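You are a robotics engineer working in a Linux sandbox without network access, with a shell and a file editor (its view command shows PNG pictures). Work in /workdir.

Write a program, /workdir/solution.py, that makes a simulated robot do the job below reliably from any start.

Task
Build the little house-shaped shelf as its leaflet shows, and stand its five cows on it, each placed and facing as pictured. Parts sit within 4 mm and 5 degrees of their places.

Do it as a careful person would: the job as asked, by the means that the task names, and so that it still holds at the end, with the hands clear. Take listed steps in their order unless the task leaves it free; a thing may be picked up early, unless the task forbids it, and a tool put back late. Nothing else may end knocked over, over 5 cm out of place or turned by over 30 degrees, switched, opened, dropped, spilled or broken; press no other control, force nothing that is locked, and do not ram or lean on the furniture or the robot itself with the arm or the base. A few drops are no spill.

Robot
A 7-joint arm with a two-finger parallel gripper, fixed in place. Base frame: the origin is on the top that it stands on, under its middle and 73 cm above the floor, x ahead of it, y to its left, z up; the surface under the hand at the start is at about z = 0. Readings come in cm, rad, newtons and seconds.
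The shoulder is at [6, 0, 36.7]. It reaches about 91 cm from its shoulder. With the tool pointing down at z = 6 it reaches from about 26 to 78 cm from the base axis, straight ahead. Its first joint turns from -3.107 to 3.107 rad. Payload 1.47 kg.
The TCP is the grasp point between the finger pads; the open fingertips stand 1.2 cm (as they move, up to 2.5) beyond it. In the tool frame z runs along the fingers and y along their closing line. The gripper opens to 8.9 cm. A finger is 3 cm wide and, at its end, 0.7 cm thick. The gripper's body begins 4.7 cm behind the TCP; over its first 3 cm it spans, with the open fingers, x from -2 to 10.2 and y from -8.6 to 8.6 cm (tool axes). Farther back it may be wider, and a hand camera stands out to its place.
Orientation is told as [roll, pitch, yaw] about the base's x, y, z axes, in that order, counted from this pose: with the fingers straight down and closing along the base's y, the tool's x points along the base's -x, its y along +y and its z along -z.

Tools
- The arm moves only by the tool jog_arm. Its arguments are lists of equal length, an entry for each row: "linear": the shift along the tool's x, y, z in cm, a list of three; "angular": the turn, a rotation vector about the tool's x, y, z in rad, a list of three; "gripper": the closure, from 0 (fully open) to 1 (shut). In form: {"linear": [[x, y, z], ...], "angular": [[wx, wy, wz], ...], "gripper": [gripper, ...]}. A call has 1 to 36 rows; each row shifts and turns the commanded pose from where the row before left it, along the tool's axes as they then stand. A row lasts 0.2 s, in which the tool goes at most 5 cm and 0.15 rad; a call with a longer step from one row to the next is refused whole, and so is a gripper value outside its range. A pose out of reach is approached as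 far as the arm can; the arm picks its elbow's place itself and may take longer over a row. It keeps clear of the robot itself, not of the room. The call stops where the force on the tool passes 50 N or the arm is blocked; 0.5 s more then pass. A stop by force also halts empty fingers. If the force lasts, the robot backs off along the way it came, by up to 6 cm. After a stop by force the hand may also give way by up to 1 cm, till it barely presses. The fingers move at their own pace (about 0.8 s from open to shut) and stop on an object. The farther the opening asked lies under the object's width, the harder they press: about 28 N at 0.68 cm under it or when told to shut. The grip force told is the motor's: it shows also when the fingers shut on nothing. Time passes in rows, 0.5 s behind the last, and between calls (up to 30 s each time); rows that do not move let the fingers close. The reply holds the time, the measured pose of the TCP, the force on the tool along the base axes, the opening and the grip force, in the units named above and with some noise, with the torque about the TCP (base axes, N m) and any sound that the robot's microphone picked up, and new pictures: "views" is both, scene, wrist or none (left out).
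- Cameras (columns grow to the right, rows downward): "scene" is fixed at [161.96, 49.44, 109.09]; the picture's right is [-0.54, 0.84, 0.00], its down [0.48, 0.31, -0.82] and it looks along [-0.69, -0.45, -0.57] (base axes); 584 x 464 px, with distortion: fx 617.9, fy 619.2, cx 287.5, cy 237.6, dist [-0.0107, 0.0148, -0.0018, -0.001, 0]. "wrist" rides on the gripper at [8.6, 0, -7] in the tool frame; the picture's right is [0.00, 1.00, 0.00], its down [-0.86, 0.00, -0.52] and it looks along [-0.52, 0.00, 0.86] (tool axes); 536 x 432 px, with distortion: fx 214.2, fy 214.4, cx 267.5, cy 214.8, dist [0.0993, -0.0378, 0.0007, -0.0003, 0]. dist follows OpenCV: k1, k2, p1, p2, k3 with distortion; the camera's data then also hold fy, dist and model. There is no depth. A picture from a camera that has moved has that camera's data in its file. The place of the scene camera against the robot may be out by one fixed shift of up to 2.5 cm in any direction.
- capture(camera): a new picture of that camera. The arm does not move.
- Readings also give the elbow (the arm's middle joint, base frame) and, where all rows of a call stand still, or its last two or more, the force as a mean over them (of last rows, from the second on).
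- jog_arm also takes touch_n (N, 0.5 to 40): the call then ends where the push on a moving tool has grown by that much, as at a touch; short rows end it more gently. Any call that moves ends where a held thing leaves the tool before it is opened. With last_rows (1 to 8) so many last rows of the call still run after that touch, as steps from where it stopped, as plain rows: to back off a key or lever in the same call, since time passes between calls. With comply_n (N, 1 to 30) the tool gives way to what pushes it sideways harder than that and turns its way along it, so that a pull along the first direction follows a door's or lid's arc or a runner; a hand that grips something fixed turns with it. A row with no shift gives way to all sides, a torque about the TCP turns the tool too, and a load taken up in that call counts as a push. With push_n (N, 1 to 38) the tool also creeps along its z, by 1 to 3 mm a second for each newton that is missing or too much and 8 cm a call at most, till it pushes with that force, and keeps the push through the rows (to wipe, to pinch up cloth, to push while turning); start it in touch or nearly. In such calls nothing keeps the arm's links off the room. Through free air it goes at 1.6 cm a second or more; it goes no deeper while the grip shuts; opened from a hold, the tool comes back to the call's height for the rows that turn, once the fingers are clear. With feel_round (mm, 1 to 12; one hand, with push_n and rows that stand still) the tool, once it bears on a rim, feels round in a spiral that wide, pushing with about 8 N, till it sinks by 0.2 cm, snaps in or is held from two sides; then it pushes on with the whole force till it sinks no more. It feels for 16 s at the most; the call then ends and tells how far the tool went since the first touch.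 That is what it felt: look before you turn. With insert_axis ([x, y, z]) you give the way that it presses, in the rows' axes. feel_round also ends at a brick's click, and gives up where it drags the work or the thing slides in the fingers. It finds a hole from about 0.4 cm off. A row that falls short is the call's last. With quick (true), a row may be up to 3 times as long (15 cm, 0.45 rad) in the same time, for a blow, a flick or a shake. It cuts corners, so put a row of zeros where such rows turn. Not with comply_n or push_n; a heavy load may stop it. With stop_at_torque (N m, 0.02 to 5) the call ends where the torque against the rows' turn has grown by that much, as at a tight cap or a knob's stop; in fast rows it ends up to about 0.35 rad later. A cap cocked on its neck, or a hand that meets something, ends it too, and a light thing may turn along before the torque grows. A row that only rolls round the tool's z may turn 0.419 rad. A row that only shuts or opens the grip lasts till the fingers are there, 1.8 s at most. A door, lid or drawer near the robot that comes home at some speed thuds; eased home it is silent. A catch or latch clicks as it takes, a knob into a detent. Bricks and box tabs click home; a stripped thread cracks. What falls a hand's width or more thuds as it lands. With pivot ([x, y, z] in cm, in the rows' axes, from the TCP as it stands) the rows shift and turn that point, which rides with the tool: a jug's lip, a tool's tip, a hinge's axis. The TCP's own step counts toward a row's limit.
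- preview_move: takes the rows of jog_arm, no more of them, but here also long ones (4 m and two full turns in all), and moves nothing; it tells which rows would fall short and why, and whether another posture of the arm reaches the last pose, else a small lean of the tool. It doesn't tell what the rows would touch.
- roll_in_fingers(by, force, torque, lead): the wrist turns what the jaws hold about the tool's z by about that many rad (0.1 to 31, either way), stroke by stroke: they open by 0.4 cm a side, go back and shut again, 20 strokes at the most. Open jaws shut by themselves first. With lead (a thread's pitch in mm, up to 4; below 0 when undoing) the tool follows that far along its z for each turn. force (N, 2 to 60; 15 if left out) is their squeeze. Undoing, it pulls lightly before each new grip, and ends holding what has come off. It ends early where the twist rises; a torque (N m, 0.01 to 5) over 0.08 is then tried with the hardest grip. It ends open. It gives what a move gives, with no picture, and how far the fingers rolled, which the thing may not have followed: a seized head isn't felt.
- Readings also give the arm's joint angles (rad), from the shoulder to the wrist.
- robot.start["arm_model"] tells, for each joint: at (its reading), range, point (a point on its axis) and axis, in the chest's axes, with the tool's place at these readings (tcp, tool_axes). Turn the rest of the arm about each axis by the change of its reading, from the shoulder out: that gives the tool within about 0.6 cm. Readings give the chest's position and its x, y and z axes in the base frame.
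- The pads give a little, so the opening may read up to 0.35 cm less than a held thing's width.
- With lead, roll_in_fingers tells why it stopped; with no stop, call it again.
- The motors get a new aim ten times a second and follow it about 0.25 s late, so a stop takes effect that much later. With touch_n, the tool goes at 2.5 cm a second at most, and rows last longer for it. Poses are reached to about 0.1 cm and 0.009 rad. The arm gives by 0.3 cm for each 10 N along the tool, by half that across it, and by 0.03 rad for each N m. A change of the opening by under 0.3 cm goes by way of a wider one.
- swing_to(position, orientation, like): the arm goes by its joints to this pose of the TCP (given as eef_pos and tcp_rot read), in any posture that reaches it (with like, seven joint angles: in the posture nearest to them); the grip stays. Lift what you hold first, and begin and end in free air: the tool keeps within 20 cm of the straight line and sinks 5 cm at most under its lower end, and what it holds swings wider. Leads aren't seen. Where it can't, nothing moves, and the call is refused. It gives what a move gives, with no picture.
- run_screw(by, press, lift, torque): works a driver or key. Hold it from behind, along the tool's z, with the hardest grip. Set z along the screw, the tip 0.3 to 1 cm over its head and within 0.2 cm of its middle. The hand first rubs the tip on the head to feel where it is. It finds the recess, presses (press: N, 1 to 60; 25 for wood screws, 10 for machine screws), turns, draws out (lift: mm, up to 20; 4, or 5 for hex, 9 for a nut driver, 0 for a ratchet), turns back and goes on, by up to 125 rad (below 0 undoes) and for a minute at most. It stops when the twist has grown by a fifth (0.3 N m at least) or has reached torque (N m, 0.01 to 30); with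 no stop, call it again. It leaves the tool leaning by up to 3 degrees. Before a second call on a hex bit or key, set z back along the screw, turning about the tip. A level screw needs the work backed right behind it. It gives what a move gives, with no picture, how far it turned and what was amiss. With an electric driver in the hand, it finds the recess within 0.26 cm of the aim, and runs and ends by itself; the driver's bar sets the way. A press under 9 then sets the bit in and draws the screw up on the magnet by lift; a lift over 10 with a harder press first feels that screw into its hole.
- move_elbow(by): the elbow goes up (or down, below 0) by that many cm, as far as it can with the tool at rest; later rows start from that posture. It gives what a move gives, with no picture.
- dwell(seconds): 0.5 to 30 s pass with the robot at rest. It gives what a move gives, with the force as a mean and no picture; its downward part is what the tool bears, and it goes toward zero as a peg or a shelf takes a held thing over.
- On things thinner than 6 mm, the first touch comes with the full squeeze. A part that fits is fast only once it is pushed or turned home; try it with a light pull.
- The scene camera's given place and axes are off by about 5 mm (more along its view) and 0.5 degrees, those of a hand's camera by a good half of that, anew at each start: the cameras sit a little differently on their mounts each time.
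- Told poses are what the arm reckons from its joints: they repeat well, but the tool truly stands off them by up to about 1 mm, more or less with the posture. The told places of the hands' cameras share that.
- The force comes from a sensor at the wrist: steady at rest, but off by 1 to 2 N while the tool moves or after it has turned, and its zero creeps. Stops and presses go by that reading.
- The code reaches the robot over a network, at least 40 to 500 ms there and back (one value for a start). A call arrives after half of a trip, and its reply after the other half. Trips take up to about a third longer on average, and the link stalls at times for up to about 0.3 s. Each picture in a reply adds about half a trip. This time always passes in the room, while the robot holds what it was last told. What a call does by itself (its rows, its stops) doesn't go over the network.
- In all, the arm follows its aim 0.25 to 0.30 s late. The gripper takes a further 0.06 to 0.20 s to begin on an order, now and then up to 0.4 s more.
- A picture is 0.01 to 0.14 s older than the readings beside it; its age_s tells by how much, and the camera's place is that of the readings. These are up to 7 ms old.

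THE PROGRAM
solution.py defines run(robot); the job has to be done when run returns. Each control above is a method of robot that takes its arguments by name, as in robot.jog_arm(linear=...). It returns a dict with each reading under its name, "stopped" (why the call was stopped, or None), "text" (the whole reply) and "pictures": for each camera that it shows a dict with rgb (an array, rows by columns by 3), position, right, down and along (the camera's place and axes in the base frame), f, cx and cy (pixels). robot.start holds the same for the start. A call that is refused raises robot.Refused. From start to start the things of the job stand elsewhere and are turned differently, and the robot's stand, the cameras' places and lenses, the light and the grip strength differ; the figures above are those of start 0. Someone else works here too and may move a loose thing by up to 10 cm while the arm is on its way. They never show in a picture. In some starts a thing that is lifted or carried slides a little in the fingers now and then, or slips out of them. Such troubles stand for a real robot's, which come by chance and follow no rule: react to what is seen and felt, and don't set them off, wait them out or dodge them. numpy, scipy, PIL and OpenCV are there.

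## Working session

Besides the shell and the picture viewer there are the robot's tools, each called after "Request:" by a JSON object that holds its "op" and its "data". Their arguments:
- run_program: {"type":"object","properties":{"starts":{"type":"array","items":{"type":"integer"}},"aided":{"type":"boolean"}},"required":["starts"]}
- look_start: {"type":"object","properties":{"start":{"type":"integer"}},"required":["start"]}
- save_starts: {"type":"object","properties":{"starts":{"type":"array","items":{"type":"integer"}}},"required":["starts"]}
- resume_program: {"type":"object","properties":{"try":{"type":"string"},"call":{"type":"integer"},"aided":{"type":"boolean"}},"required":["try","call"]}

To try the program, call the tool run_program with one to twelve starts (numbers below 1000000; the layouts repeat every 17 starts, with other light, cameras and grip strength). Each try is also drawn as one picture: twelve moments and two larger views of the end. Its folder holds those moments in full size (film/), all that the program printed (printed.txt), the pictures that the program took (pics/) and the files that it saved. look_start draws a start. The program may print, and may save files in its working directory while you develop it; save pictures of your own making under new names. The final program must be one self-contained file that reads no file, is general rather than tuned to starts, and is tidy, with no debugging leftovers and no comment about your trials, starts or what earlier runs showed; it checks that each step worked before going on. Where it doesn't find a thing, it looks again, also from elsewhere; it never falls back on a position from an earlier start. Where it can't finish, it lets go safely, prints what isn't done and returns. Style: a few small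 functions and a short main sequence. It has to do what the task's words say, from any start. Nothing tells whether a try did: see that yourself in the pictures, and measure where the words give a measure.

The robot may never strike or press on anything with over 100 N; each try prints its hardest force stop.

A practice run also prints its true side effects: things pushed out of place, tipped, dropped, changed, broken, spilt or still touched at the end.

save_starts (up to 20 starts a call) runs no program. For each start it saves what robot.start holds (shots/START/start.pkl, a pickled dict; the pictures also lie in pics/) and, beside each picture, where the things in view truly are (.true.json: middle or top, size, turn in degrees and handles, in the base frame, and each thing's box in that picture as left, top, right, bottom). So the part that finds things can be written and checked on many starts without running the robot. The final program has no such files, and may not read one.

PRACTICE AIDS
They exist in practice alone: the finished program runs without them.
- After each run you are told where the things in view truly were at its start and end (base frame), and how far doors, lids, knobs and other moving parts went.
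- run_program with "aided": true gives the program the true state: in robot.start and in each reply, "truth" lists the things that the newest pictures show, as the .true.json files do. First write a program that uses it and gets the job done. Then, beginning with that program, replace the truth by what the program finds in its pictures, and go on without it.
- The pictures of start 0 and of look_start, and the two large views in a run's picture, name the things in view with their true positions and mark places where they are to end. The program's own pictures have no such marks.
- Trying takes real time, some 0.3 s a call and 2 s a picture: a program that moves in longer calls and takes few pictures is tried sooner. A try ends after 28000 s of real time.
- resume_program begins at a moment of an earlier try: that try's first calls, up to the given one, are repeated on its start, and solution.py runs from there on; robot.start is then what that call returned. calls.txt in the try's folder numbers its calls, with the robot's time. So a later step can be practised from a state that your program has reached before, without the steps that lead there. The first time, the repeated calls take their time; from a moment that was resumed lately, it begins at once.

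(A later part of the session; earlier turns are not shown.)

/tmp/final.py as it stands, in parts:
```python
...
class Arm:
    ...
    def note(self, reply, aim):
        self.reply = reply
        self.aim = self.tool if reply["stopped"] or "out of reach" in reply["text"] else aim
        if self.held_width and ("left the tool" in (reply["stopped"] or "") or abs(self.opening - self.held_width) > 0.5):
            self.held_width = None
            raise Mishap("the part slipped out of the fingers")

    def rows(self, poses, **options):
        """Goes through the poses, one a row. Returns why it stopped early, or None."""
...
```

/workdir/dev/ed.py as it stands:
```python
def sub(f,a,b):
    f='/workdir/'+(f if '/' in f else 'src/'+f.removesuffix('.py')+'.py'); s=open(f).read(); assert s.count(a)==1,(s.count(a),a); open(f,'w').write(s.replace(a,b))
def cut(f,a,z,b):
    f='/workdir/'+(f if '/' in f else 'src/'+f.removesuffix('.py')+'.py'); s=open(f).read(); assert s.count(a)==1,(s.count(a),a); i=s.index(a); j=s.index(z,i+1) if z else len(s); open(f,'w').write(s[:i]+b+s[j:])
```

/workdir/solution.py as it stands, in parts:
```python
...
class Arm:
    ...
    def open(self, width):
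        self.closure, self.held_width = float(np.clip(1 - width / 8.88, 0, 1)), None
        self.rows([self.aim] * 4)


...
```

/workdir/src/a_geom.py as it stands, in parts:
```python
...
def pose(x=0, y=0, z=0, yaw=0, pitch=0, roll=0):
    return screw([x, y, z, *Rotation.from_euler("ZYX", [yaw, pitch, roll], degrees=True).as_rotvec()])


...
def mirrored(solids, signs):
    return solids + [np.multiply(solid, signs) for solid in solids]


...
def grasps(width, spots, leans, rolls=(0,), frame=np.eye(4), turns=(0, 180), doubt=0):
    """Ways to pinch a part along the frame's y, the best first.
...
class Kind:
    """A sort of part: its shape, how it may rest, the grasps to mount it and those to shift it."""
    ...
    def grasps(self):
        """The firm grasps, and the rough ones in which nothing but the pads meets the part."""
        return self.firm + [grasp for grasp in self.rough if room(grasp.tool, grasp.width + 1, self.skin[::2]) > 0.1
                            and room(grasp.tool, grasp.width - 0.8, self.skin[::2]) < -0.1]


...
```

```bash
cd /workdir; ls; cat mk.sh; wc -l src/*.py; cat src/b_arm.py
```

```text
dev
keep_016.py
log.txt
mk.sh
pics
runs
shots
solution.py
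src
start0
v
cd /workdir; cat src/*.py dev/hook.py "$@" > solution.py; python -c "import ast;ast.parse(open('solution.py').read())"
  290 src/a_geom.py
  116 src/b_arm.py
  231 src/c_vis.py
  354 src/d_bench.py
  191 src/d_plan.py
  391 src/e_skill.py
 1573 total
# ---------------------------------------------------------------- the arm

class Arm:
    """The robot's kinematics and its plain moves."""

    def __init__(self, robot):
        self.robot, self.reply, self.closure, self.held_width = robot, robot.start, 0.0, None
        self.model = {key: np.array(robot.start["arm_model"][key], float) for key in ("at", "range", "axis", "point")}
        self.model["axis"] /= norm(self.model["axis"], axis=1)[:, None]
        self.model["point"] += robot.start["chest position"]
        self.first = self.aim = self.tool
        self.barred = []

    @property
    def tool(self):
        return pose(*self.reply["eef_pos"], *np.degrees(self.reply["tcp_rot"])[::-1]) @ DOWN

    @property
    def joints(self):
        return np.array(self.reply["joint angles"])

    @property
    def opening(self):
        return round(self.reply["width"], 1)

    def forward(self, postures):
        """The tool's poses, and the joints' axes and places, for some postures."""
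        moved, axes, points = np.tile(np.eye(4), (len(postures), 1, 1)), [], []
        for axis, point, angles in zip(self.model["axis"], self.model["point"], (postures - self.model["at"]).T):
            axes.append(moved[:, :3, :3] @ axis)
            points.append(apply(moved, [point])[:, 0])
            moved[:, :3, :3] = moved[:, :3, :3] @ Rotation.from_rotvec(np.outer(angles, axis)).as_matrix()
            moved[:, :3, 3] = points[-1] - moved[:, :3, :3] @ point
        return moved @ self.first, np.stack(axes, 1), np.stack(points, 1)

    def wrists(self, postures):
        """The forearm's poses for some postures."""
        _, axes, points = self.forward(postures)
        return np.stack([np.cross(axes[:, 5], axes[:, 4]), axes[:, 5], axes[:, 4], points[:, 5]], axis=2)

    def solve(self, goals, seed=None):
        """Postures for some poses of the tool, near the seed or elbow-up, and which of them get there with ease."""
        goals = np.array(goals)
        low, high = self.model["range"].T + [[0.1], [-0.1]]
        low[1:4], high[2:4] = (-0.9, -1.15, 0.55), (1.15, 2.9)
        postures, keenness = np.tile([0, 0.3, 0, 1.6, 0, 1.2, 0], (len(goals), 1)), np.array([1, 1, 0.4, 1, 0.7, 1, 1])
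        wrist = apply(goals, [(0, 0, -24)])[:, 0] - self.model["point"][0]
        postures[:, 0] = bearings = np.arctan2(wrist[:, 1], wrist[:, 0])
        if seed is not None:
            postures[:] = seed
        for turn in range(48 if seed is None else 24):
            tools, axes, points = self.forward(postures)
            miss = np.c_[(goals - tools)[:, :3, 3] / 30, Rotation.from_matrix((goals @ inv(tools))[:, :3, :3]).as_rotvec()]
            if seed is None and turn in (0, 1, 2, 18):
                postures[:, 6] = (postures[:, 6] + (miss[:, 3:] * axes[:, 6]).sum(axis=1) + np.pi) % (2 * np.pi) - np.pi
                continue
            ease = np.where((postures == low) | (postures == high), 0.05, keenness)
            slopes = np.dstack([np.cross(axes, tools[:, None, :3, 3] - points) / 30, axes]) * ease[..., None]
            change = (slopes @ np.linalg.solve(slopes.swapaxes(1, 2) @ slopes + 0.002 * np.eye(6), miss[..., None]))[..., 0] * ease
            postures += change / np.maximum(1, abs(change).max(axis=1) / 0.3)[:, None]
            bounded = 6 if seed is None and turn < 18 else 7
            postures[:, :bounded] = np.clip(postures, low, high)[:, :bounded]
        for barred in self.barred:
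            miss[(norm((goals - barred)[:, :2, 3], axis=1) < 4) & (norm((goals - barred)[:, :3, :3], axis=(1, 2)) < 0.3)] = 1
        return postures, (abs(miss).max(axis=1) < 0.003) & (bearings < WRIST_BEARING_AT_POLE)

    def note(self, reply, aim):
        self.reply = reply
        self.aim = self.tool if reply["stopped"] or "out of reach" in reply["text"] else aim
        if self.held_width and ("left the tool" in (reply["stopped"] or "") or abs(self.opening - self.held_width) > 0.5):
            self.held_width = None
            raise Mishap("the part slipped out of the fingers")

    def rows(self, poses, **options):
        """Goes through the poses, one a row. Returns why it stopped early, or None."""
        for first in range(0, len(poses), 36):
            batch = np.array([self.aim, *poses[first:first + 36]])
            shifts, turns = offset(batch[:-1], batch[1:])
            self.note(self.robot.jog_arm(linear=shifts.tolist(), angular=turns.tolist(),
                                         gripper=[self.closure] * len(shifts), **options), batch[-1])
            if self.reply["stopped"] or not near(self.aim, batch[-1], 1, 3):
                break
        return self.reply["stopped"]

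    def swing(self, start, end):
        """Goes by the joints from one posture to another, in stages that keep it on that path."""
        stages = np.linspace(start, end, int(abs(end - start).max() / 1.2) + 2)
        for before, posture in zip(stages, stages[1:]):
            path = self.forward(np.linspace(before, posture, 30))[0]
            angles = Rotation.from_matrix((path[-1] @ inv(DOWN))[:3, :3]).as_euler("xyz")
            try:
                self.note(self.robot.swing_to(position=path[-1, :3, 3].tolist(), orientation=angles.tolist(), like=posture.tolist()), path[-1])
            except self.robot.Refused:
                self.rows(path)
            if self.reply["stopped"]:
                raise Setback(self.reply["stopped"])

    def go(self, goal, pace=0.7, **options):
        """Goes straight to the goal through what should be free air. In longer rows the tool may stray from the line."""
        if not near(self.aim, goal, 0.01, 0.05) and self.line(goal, pace, **options):
            raise Setback(self.reply["stopped"])
        if not near(self.aim, goal, 1.2, 4):
            self.barred.append(goal)
            raise Setback("the arm falls short")

    def line(self, goal, pace, **options):
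        """Goes straight to the goal at pace cm a row. Returns why it stopped early, or None."""
        six = np.r_[offset(self.aim, goal)]
        n = int(max(norm(six[:3]) / pace, norm(six[3:]) / 0.05)) + 1
        return self.rows([self.aim @ screw(six * (i + 1) / n) for i in range(n)], **options)

    def open(self, width):
        self.closure, self.held_width = float(np.clip(1 - width / 8.88, 0, 1)), None
        self.rows([self.aim] * 4)
```

```bash
cd /workdir; sed -n 205,216p src/a_geom.py; echo ....; sed -n 250,258p src/a_geom.py; echo ....; sed -n 203,211p src/c_vis.py; cat dev/me.py
```

```text
    solids = [capsule((-1.52, 0, -0.08, 1.03), (0.48, 0, -0.06, 0.96)), capsule((0.5, 0, 0.1, 0.7), head),
              capsule(head, (2.15, 0, 1.03, 0.54)), capsule(*[(1.4, y, 1.82, 0.15) for y in both(1.23)])]
    nose_to_rump = [Grasp(pose(0.1, 0, 0.47, pitch=-13) @ pose(yaw=90 + skew, pitch=angle)
                          @ pose(side * (1.55 - depth), 0, fingertip(5.3) - depth, turn) @ DOWN, 5.3, 0.6 + abs(skew) / 50)
                    for skew, depth, angles in ((0, 0.72, range(-180, 180, 5)), (23, 0.95, both(55)), (-23, 0.95, both(55)))
                    for angle, side, turn in product(angles, (1, -1), (0, 180))]
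    return Kind(colour + " cow", dict.fromkeys(("pink", *patches), 0.15) | {colour: 1}, solids + mirrored(legs, (1, -1, 1)),
                [pose(z=2.39)] + [pose(z=z, pitch=pitch, roll=sign * roll) for z, pitch, roll in ((1.2, -3, 86), (1.5, -17, 128)) for sign in (1, -1)],
                grasps(2, [(-0.6, -2)], [0]) + grasps(2, [(-0.45, -2)], [18]) + grasps(2, [(-0.65, -1.4), (-0.6, -1.25)], [27]) + grasps(2, [(-0.8, -1.2)], [32]),
                grasps(2, [(-1.8, -1.9)], (-20, -40))
                + [grasp for spot, leans in (((-0.6, -1.3), (0, 24)), ((-1.2, -1.1), [36]), ((-1.9, -1.3), (-10, -25, -40)))
                   for grasp in grasps(2, [spot], leans, (12, -12, 20, -20), doubt=0.2)] + nose_to_rump
....
            [pose(), pose(0, 5.6, 2.8, roll=90), pose(-4, 0, 8.55, pitch=139.7)],
            grasps(5.6, [(0, 8.2)], (0, 20, -20, 40, -40)),
            grasps(5.6, [(6, 3.5), (-6, 3.5)], (0, 30, -30))
            + [grasp for x, slope in ((4.5, -139.7), (-4.5, -40.3))
               for grasp in grasps(0.92, [(0, -0.2)], (45, 55, 35), frame=pose(x, 0, 6.8, pitch=slope, roll=-90))]
            + [grasp for pitch in (60, -60, 100, -100) for grasp in grasps(5.6, [(0, -2.6)], (0, 20, -20), frame=pose(z=10.6, pitch=pitch), doubt=0.3)])
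BLACK, WHITE = cow("black", "white", "slat"), cow("white", "black", "slat")
PINK, BROWN, YELLOW = cow("pink", "brown"), cow("brown", "white"), cow("yellow")
LEAFLET = Kind("leaflet", {"white": 1, "slat": 0.5}, [prism(21, (-9.65, 0), (3.85, 26.5), (4, 26.4), (-9.4, 0))], [pose()])
....
    turns, body = Rotation.random(400, random).as_matrix(), kind.probes - kind.probes.mean(axis=0)
    for field, strides in zip(fields, (np.linspace(0.4 * size, 0.4, 50), np.linspace(0.5, 0.1, 70))):
        scores = np.full(400, -1.0)
        for stride in strides:
            new_shifts = shifts + random.normal(0, stride / 2, (400, 3))
            new_turns = turns @ Rotation.from_rotvec(random.normal(0, stride / 2, (400, 3)) / (body.var(axis=0).sum() - body.var(axis=0)) ** 0.5).as_matrix()
            new_scores = map_coordinates(field, (new_turns @ body.T + new_shifts[..., None]).swapaxes(0, 1) / cell, order=1).mean(axis=1)
            better = new_scores > scores
            shifts[better], turns[better], scores[better] = new_shifts[better], new_turns[better], new_scores[better]
# end errors from typed truth: start plinth shelf roof black pink brown white yellow (x y yaw each)
import sys,numpy as np
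G=[('shelf',0,180),('roof',0,180),('black',-4,360),('pink',4,360),('brown',-4,360),('white',4,360),('yellow',0,360)]
for l in sys.stdin:
    v=np.array(l.split(),float); P,*T=v[1:].reshape(-1,3); a=np.radians(P[2]); R=np.array([[np.cos(a),np.sin(a)],[-np.sin(a),np.cos(a)]])
    E=[(n,np.linalg.norm(R@(t-P)[:2]-(x,-.5)),(t[2]-P[2]-180*(x>0)+m/2)%m-m/2) for t,(n,x,m) in zip(T,G)]
    print(int(v[0]),'OK' if all(d<.4 and abs(y)<5 for _,d,y in E) else 'BAD',*['%s %.1fmm %+d'%(n,10*d,y) for n,d,y in E])
```

```bash
cd /workdir/dev; cat > p.py <<'E'
from ed import *
sub('a_geom','''    return Kind(colour + " cow", dict.fromkeys(("pink", *patches), 0.15) | {colour: 1}, solids + mirrored(legs, (1, -1, 1)),
                [pose(z=2.39)] + [pose(z=z, pitch=pitch, roll=sign * roll) for z, pitch, roll in ((1.2, -3, 86), (1.5, -17, 128)) for sign in (1, -1)],
                grasps(2, [(-0.6, -2)], [0]) + grasps(2, [(-0.45, -2)], [18]) + grasps(2, [(-0.65, -1.4), (-0.6, -1.25)], [27]) + grasps(2, [(-0.8, -1.2)], [32]),
''','''    fallen = [pose(z=z, pitch=pitch, roll=roll) for z, pitch, lean in ((1.2, -3, 86), (1.5, -17, 128)) for roll in (lean, -lean)]
    return Kind(colour + " cow", dict.fromkeys(("pink", *patches), 0.15) | {colour: 1}, solids + mirrored(legs, (1, -1, 1)),
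                [pose(z=2.39), *fallen],
                grasps(2, [(-0.6, -2)], [0]) + grasps(2, [(-0.45, -2)], [18])
                + grasps(2, [(-0.65, -1.4), (-0.6, -1.25)], [27]) + grasps(2, [(-0.8, -1.2)], [32]),
''')
sub('a_geom','''            + [grasp for pitch in (60, -60, 100, -100) for grasp in grasps(5.6, [(0, -2.6)], (0, 20, -20), frame=pose(z=10.6, pitch=pitch), doubt=0.3)])''',
'''            + [grasp for pitch in (60, -60, 100, -100)
               for grasp in grasps(5.6, [(0, -2.6)], (0, 20, -20), frame=pose(z=10.6, pitch=pitch), doubt=0.3)])''')
sub('c_vis','''    for field, strides in zip(fields, (np''','''    radii = (body.var(axis=0).sum() - body.var(axis=0)) ** 0.5
    for field, strides in zip(fields, (np''')
sub('c_vis','''(400, 3)) / (body.var(axis=0).sum() - body.var(axis=0)) ** 0.5).as_matrix()''','''(400, 3)) / radii).as_matrix()''')
sub('b_arm','''                self.rows(path)
            if self.reply''','''                if not self.rows(path) and self.reply["elbow"][2] < LOW_ELBOW:
                    self.note(self.robot.move_elbow(by=30), self.aim)
            if self.reply''')
E
python p.py; cd ..; sed -n 1,60p src/a_geom.py
```

```text
"""Builds the house-shaped cow shelf in the order of its leaflet.

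Parts are found by fitting their shapes to the hand camera's pictures. Lengths are in cm and
poses are 4 x 4 matrices. In the plinth's frame x is to the right, y to the back and z up.
"""
from collections import Counter, namedtuple
from contextlib import suppress
from functools import cache, cached_property
from itertools import compress, islice, product

import cv2
import numpy as np
from numpy.linalg import inv, norm
from scipy.ndimage import gaussian_filter, map_coordinates, maximum_filter1d
from scipy.optimize import least_squares
from scipy.spatial import ConvexHull, cKDTree
from scipy.spatial.transform import Rotation


class Setback(Exception):
    """A step did not go as planned."""


class Mishap(Setback):
    """A part slipped or was moved; the same plan may work the next time."""


# ---------------------------------------------------------------- geometry

def pose(x=0, y=0, z=0, yaw=0, pitch=0, roll=0):
    return screw([x, y, z, *Rotation.from_euler("ZYX", [yaw, pitch, roll], degrees=True).as_rotvec()])


def screw(six):
    """The pose made of a shift and a rotation vector."""
    result = np.eye(4)
    result[:3, 3], result[:3, :3] = six[:3], Rotation.from_rotvec(six[3:6]).as_matrix()
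    return result


def offset(a, b):
    """The shift and the rotation vector that lead from pose a to pose b, in a's axes."""
    step = inv(a) @ b
    return step[..., :3, 3], Rotation.from_matrix(step[..., :3, :3]).as_rotvec()


def near(a, b, cm, degrees):
    shift, turn = offset(a, b)
    return norm(shift) < cm and norm(turn) < np.radians(degrees)


def up(height, place):
    return pose(z=height) @ place


def level_shift(length, yaw):
    return pose(*length * pose(yaw=yaw)[:2, 0])


def apply(poses, points):
```

```bash
cd /workdir; grep -n "WRIST_BEARING_AT_POLE" src/*.py; grep -n "^[A-Z_, ]* = " src/*.py | cut -c1-170; grep -h -o "elbow[^]]*]" runs/026_start143/log.txt | head -3; ls runs/026_start143 | head
```

```text
src/a_geom.py:104:WRIST_BEARING_AT_POLE = 1.9
src/b_arm.py:65:        return postures, (abs(miss).max(axis=1) < 0.003) & (bearings < WRIST_BEARING_AT_POLE)
src/a_geom.py:99:DOWN = pose(pitch=180)
src/a_geom.py:100:OVER = pose(roll=180)
src/a_geom.py:101:HAND_CAMERA = 8.6, 0, -7
src/a_geom.py:102:ROBOT_PLATE = [box(both(14), (-12.7, 21.5), (6.5, 10))]
src/a_geom.py:103:ROBOT_POLE = [box((-13, -8), (17.5, 22.5), (99, 100))]
src/a_geom.py:104:WRIST_BEARING_AT_POLE = 1.9
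src/a_geom.py:105:FOREARM = skin([capsule((0, 0.3, 0, 3.9), (0, -6, 0, 3.9), (0, -6, -8, 3.9), (0, 0, -24, 4.5))], 0.8)
src/a_geom.py:223:PLINTH = Kind("plinth", {"green": 1}, [box(both(11), both(4.7), (0, 2.2))], [pose()],
src/a_geom.py:226:SIDE = Kind("side board", {"green": 1},
src/a_geom.py:237:SLAT = Kind("slat", {"slat": 1, "black": 0.1, "white": 0.1}, [box((-8.8, 7.2), both(1.8), both(0.3)) + box([8.8], [0], both(0.3))],
src/a_geom.py:242:SHELF = Kind("shelf board", {"green": 1},
src/a_geom.py:246:TOP = Kind("top board", {"green": 1}, [box(both(10.4), both(2.8), both(0.5))], [pose(z=0.5)],
src/a_geom.py:250:ROOF = Kind("roof", {"roof": 1},
src/a_geom.py:259:BLACK, WHITE = cow("black", "white", "slat"), cow("white", "black", "slat")
src/a_geom.py:260:PINK, BROWN, YELLOW = cow("pink", "brown"), cow("brown", "white"), cow("yellow")
src/a_geom.py:261:LEAFLET = Kind("leaflet", {"white": 1, "slat": 0.5}, [prism(21, (-9.65, 0), (3.85, 26.5), (4, 26.4), (-9.4, 0))], [pose()])
src/a_geom.py:262:BATTENS = box((-4.4, -4.1, 3.6, 3.9), np.arange(-4.5, 4.6, 0.3), [0])
src/a_geom.py:263:WALL = [box((12, 16), both(60), (59, 60))]
src/a_geom.py:277:MORTISE = Fit((0, 0, 4.5), pose(), 1.6, 0.8, (0, 0), (0.12, 0.07), 16, 0.25)
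src/a_geom.py:278:SLOT = Fit((0, 1, 3), pose(), 1.6, 0.8, (0, 0), (0.03, 0.05), 16, 0.1)
src/a_geom.py:279:GROOVES = Fit((0, 0, 8), pose(roll=90), 5.6, 4.8, (0, 0.06), (0.07, 0.1), 8, 1)
src/a_geom.py:280:TENONS = Fit((0, 0, 3.5), pose(), 2.2, 1.3, (0, 0), (0.15, 0.15), 7, 0.1)
src/a_geom.py:281:TENON_ENDS = Fit((0, 0, 2.5), pose(), 1.2, 0.45, (0, 0), (0.15, 0.15), 8, 0.25)
src/a_geom.py:282:STANDING = Fit((0, 0, 1.5), pose(), 0, 2, (0, 0), (0, 0), 0, 0.27)
src/a_geom.py:284:STEPS = [step(SIDE, MORTISE, -8.8, -0.5, 9.4, [180], -90), step(SIDE, MORTISE, 8.8, -0.5, 9.4, [0], -90),
src/c_vis.py:4:PALETTE = [("wood", 0, 0, 0), ("wood", 0.06, 0.09, -0.6), ("green", -0.55, -0.07, -0.2), ("green", -0.42, -0.03, -1.2),
src/c_vis.py:9:COLOUR_SCALE = np.array([[8, 12, 0], [21, -14, 0], [0, 0, 2.5]])
src/c_vis.py:10:FAR = 200
src/c_vis.py:121:RESTING, UNMOVED = (3, 3, 0.03, 0.001, 0.001, 0.5), (0.4, 0.4, 0.03, 0.001, 0.001, 0.15)
src/c_vis.py:122:SEATED, FREE = (0.3, 0.3, 0.1, 0.02, 0.02, 0.1), (1, 1, 1, 0.3, 0.3, 0.3)
src/d_bench.py:3:CELL = 0.2
src/d_bench.py:4:OVERHEAD = 41
src/d_bench.py:5:SURE = 0.45
src/d_bench.py:6:WELL_PLACED, FAIRLY_PLACED, BARELY_PLACED = (0.27, 3.7), (0.32, 4.2), (0.37, 4.7)
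src/d_bench.py:7:SLAT_FOOT, SLAT_TIP = pose(-8), pose(8)
src/d_plan.py:3:PLAY_AT_PICKING, PLAY_AT_RELEASE = 1.2, 0.5
src/d_plan.py:4:ROOMY, TIGHT = 1.2, 0.4
src/d_plan.py:7:COW_TILTS = [pose(-0.06, 0.04 - 0.46 * sign, -1.92, -1.8 * sign, roll=13 * sign) @ pose(0, 0.56 * sign, 1.92) for sign in (0, 1, -1)]
calls.txt
film
film.png
log.txt
pics
printed.txt
r005.pkl
r007.pkl
r009.pkl
r011.pkl
```

```bash
cd /workdir/dev; cat > p.py <<'E'
from ed import *
sub('a_geom','''WRIST_BEARING_AT_POLE = 1.9
''','''WRIST_BEARING_AT_POLE = 1.9
LOW_ELBOW = 60
''')
E
python p.py; cd ..; sh mk.sh; cat dev/tp.sh; time sh dev/tp.sh 2>&1 | tail -20 | cut -c1-200; awk 'length>150' src/*.py | wc -l
```

```text
export OMP_NUM_THREADS=1; (python dev/tp.py 0 2 4 6 8 10 12 14 16 > /tmp/o0 2>&1 & python dev/tp.py 1 3 5 7 9 11 13 15 > /tmp/o1 2>&1; wait); cat /tmp/o0 /tmp/o1 | sort -n -s
0 14 sid:3 sid:6 bla:4 pin:4 she:1 sla:0 sla:15P:0 sla:24[16,-21>15,-23]P:0 bro:0P(40,-13):5 whi:5 top:DRAGP:5 yel:13P(34,-15):0 roo:0
1 9 sid:2 sid:0 bla:4 pin:4[60,-46>52,-42] she:1 sla:0 sla:0 sla:0[1,-21>-0,-23] bro:19P(36,-12):5 whi:2P(33,-14):5 top:8 yel:0 roo:0
2 8 sid:2 sid:0 bla:0P(48,-11):4 pin:4 she:1 sla:1 sla:15P:0 sla:1[8,-22>7,-23] bro:1P(34,-11):5 whi:5 top:2 yel:0 roo:0
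3 10 sid:16P:0 sid:26P:0 bla:4[38,-4>38,-12] pin:145[71,-46>67,-39]P(43,-11):4 she:1 sla:0 sla:0 sla:0[12,-18>12,-23] bro:10P(43,-11):5 whi:12P(43,-11):5 top:8 yel:0 roo:0
4 11 sid:37P:3 sid:DRAGP:16P:0 bla:4 pin:4[64,-36>63,-36] she:1 sla:0 sla:0 sla:0 bro:5 whi:2P(45,-9):5[45,-9>45,-12] top:8 yel:0 roo:0
5 8 sid:21P:3 sid:16P:0 bla:4 pin:4 she:1 sla:0 sla:0 sla:1 bro:5 whi:13P(34,-13):5 top:2 yel:0 roo:0
6 8 sid:2 sid:0 bla:208[64,-55>57,-43]P(47,-11):4 pin:0P(47,-11):4 she:1 sla:0 sla:0[11,-22>12,-23] sla:0[4,-21>3,-23] bro:roo0P:5[2,-49>8,-49] whi:5 top:8 yel:0 roo:0
7 12 sid:2 sid:0 bla:4 pin:4 she:1 sla:1 sla:15P:1 sla:14P:1 bro:roo0P:35[54,-55>40,-55]P(12,-26):5[12,-26>14,-26] whi:0[51,0>47,-6]P(12,-26):5[12,-26>14,-25] top:0 yel:13[22,8>22,-5]P(12,-26):2[12,-2
8 10 sid:3 sid:16P:0 bla:4 pin:4 she:1 sla:0 sla:15P:0 sla:14P:0 bro:1[8,-49>12,-47]P(48,-13):5 whi:5 top:5 yel:1 roo:0
9 10 sid:0 sid:0 bla:0P(44,-49):4 pin:0P(44,-28):4 she:1 sla:1 sla:24P:1 sla:23P:1 bro:0P(14,-43):5 whi:5 top:0 yel:0[11,-31>12,-31] roo:3
10 7 sid:0 sid:16P:0 bla:0P(49,-8):4 pin:4[68,-49>61,-37] she:1 sla:0 sla:0[16,-22>17,-22] sla:1[9,-22>10,-24] bro:5 whi:5 top:0 yel:0 roo:0
11 7 sid:1[12,29>14,32] sid:0 bla:4 pin:4 she:1 sla:1 sla:24P:1 sla:14P:1 bro:0P(44,13):5 whi:5 top:0[-1,28>-1,34] yel:0 roo:2
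12 13 sid:16P:0 sid:DRAGP:16P:0 bla:4[27,-43>28,-42] pin:0[60,-42>59,-41]P(45,-43):4 she:1 sla:2 sla:0 sla:0 bro:5[46,-12>43,-16] whi:0[54,-42>53,-42]P(54,-16):5 top:68P:2 yel:4 roo:0
13 6 sid:0 sid:0 bla:4 pin:4 she:1 sla:0 sla:0 sla:1 bro:5 whi:5[47,28>45,24] top:2 yel:0 roo:1
14 8 sid:0 sid:3P:6 bla:0P(56,-15):4 pin:4 she:1 sla:0 sla:1 sla:15P:1 bro:8 whi:0P(35,-38):5 top:8 yel:0 roo:0
15 17 sid:0 sid:99P:2P:0 bla:4[21,-52>25,-50] pin:DRAGP(77,-28):4[77,-28>64,-21] she:1 sla:roo0P:3 sla:0 sla:2 bro:5 whi:0[56,-45>53,-43]P(29,-42):5 top:18P:0 yel:0 roo:0
16 8 sid:16P:0 sid:16P:0 bla:4[70,-43>56,-43] pin:4[60,-36>59,-35] she:1 sla:0 sla:1[10,-20>8,-23] sla:15[16,-19>19,-19]P:0 bro:5 whi:13P(38,-38):5 top:8 yel:0 roo:0
0
real	1m29.720s
user	2m48.593s
sys	0m2.716s
```

```bash
cd /workdir; cat src/*.py > solution.py; python -c "import ast;ast.parse(open('solution.py').read())"; grep -n "open(\|pickle\|truth" solution.py | grep -v "arm.open\|def open"; cp solution.py dev/sol_028.py; tail -75 solution.py
```

```text
    if not arm.line(up(-2.2, part.place @ move.grasp.tool), 0.1, touch_n=4):
        raise Setback(f"the fingers missed the {part.kind.name}")
    arm.go(up(-0.15, arm.aim))
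    arm.line(pose(*(move.goal - part.place)[:2, 3]) @ arm.aim, 0.2, touch_n=12)
    arm.go(hover @ arm.aim, 0.5)


# ---------------------------------------------------------------- the job

def free_hand(bench):
    """After a setback: puts down what the fingers still hold, or else opens them, and backs off."""
    arm, part = bench.arm, bench.held
    holding = part is not None and arm.opening > 0.3
    arm.open(0 if holding else arm.opening + PLAY_AT_RELEASE * (arm.closure == 1))
    arm.line(bench.escape @ arm.aim, 0.4)
    bench.escape = pose()
    if holding and arm.opening > 0.3:
        arm.held_width = arm.opening
        move = not near(arm.tool @ bench.in_hand, part.place, 4, 5) and (
            parking_move(bench, part, [bench.grasp], parking_places(bench, part)) or tipping_move(bench, part, [bench.grasp]))
        park(bench, move.goal if move else part.place)
    elif part:
        part.place, bench.held = pose(*(arm.tool @ bench.in_hand)[:2, 3]) @ part.kind.rests[0], None


def build(bench):
    """Works on the first step that is not done, till a last look finds them all done or one of them resists."""
    failed, shaken, attempts = Counter(), False, []
    while attempts.count(len(bench.undone())) < 16:
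        move = None
        attempts.append(len(bench.undone()))
        try:
            if shaken:
                free_hand(bench)
            if shaken or len(bench.undone()) < 6 or any(part.astray for part in bench.parts):
                for part in bench.take_stock():
                    (straighten if part.kind is SLAT else push_back)(bench, part)
            if not bench.undone():
                return
            shaken, move = False, plan(bench, bench.undone()[0], failed)
            if move:
                move.action(bench, bench.undone()[0], move)
                for grasp in move.part.kind.grasps:
                    failed[grasp] = min(failed[grasp], 1.5)
        except (Setback, ValueError, bench.arm.robot.Refused) as trouble:
            print("Setback:", trouble)
            shaken = True
            if move:
                failed[move.grasp] += 0.4 if isinstance(trouble, Mishap) else 1


def leave_safely(bench):
    """Ends with an empty hand, clear of the parts. What cannot be put aside is lowered till it rests."""
    arm = bench.arm
    with suppress(Setback, arm.robot.Refused):
        free_hand(bench)
    if bench.held:
        arm.held_width = None
        arm.line(up(-arm.aim[2, 3], arm.aim), 0.3, touch_n=5)
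        arm.open(arm.opening + PLAY_AT_PICKING)
        arm.line(up(8, arm.aim), 0.5)
    with suppress(Setback, arm.robot.Refused):
        bench.look_from([arm.aim @ pose(z=-12), up(12, arm.aim), up(OVERHEAD - arm.first[2, 3], arm.first)])


def run(robot):
    bench = Bench(robot)
    try:
        survey(bench)
        build(bench)
    except Exception as trouble:
        print("Giving up:", trouble)
    leave_safely(bench)
    for step in bench.undone():
        print(f"Not done: the {step.kind.name} is not in its place.")
```

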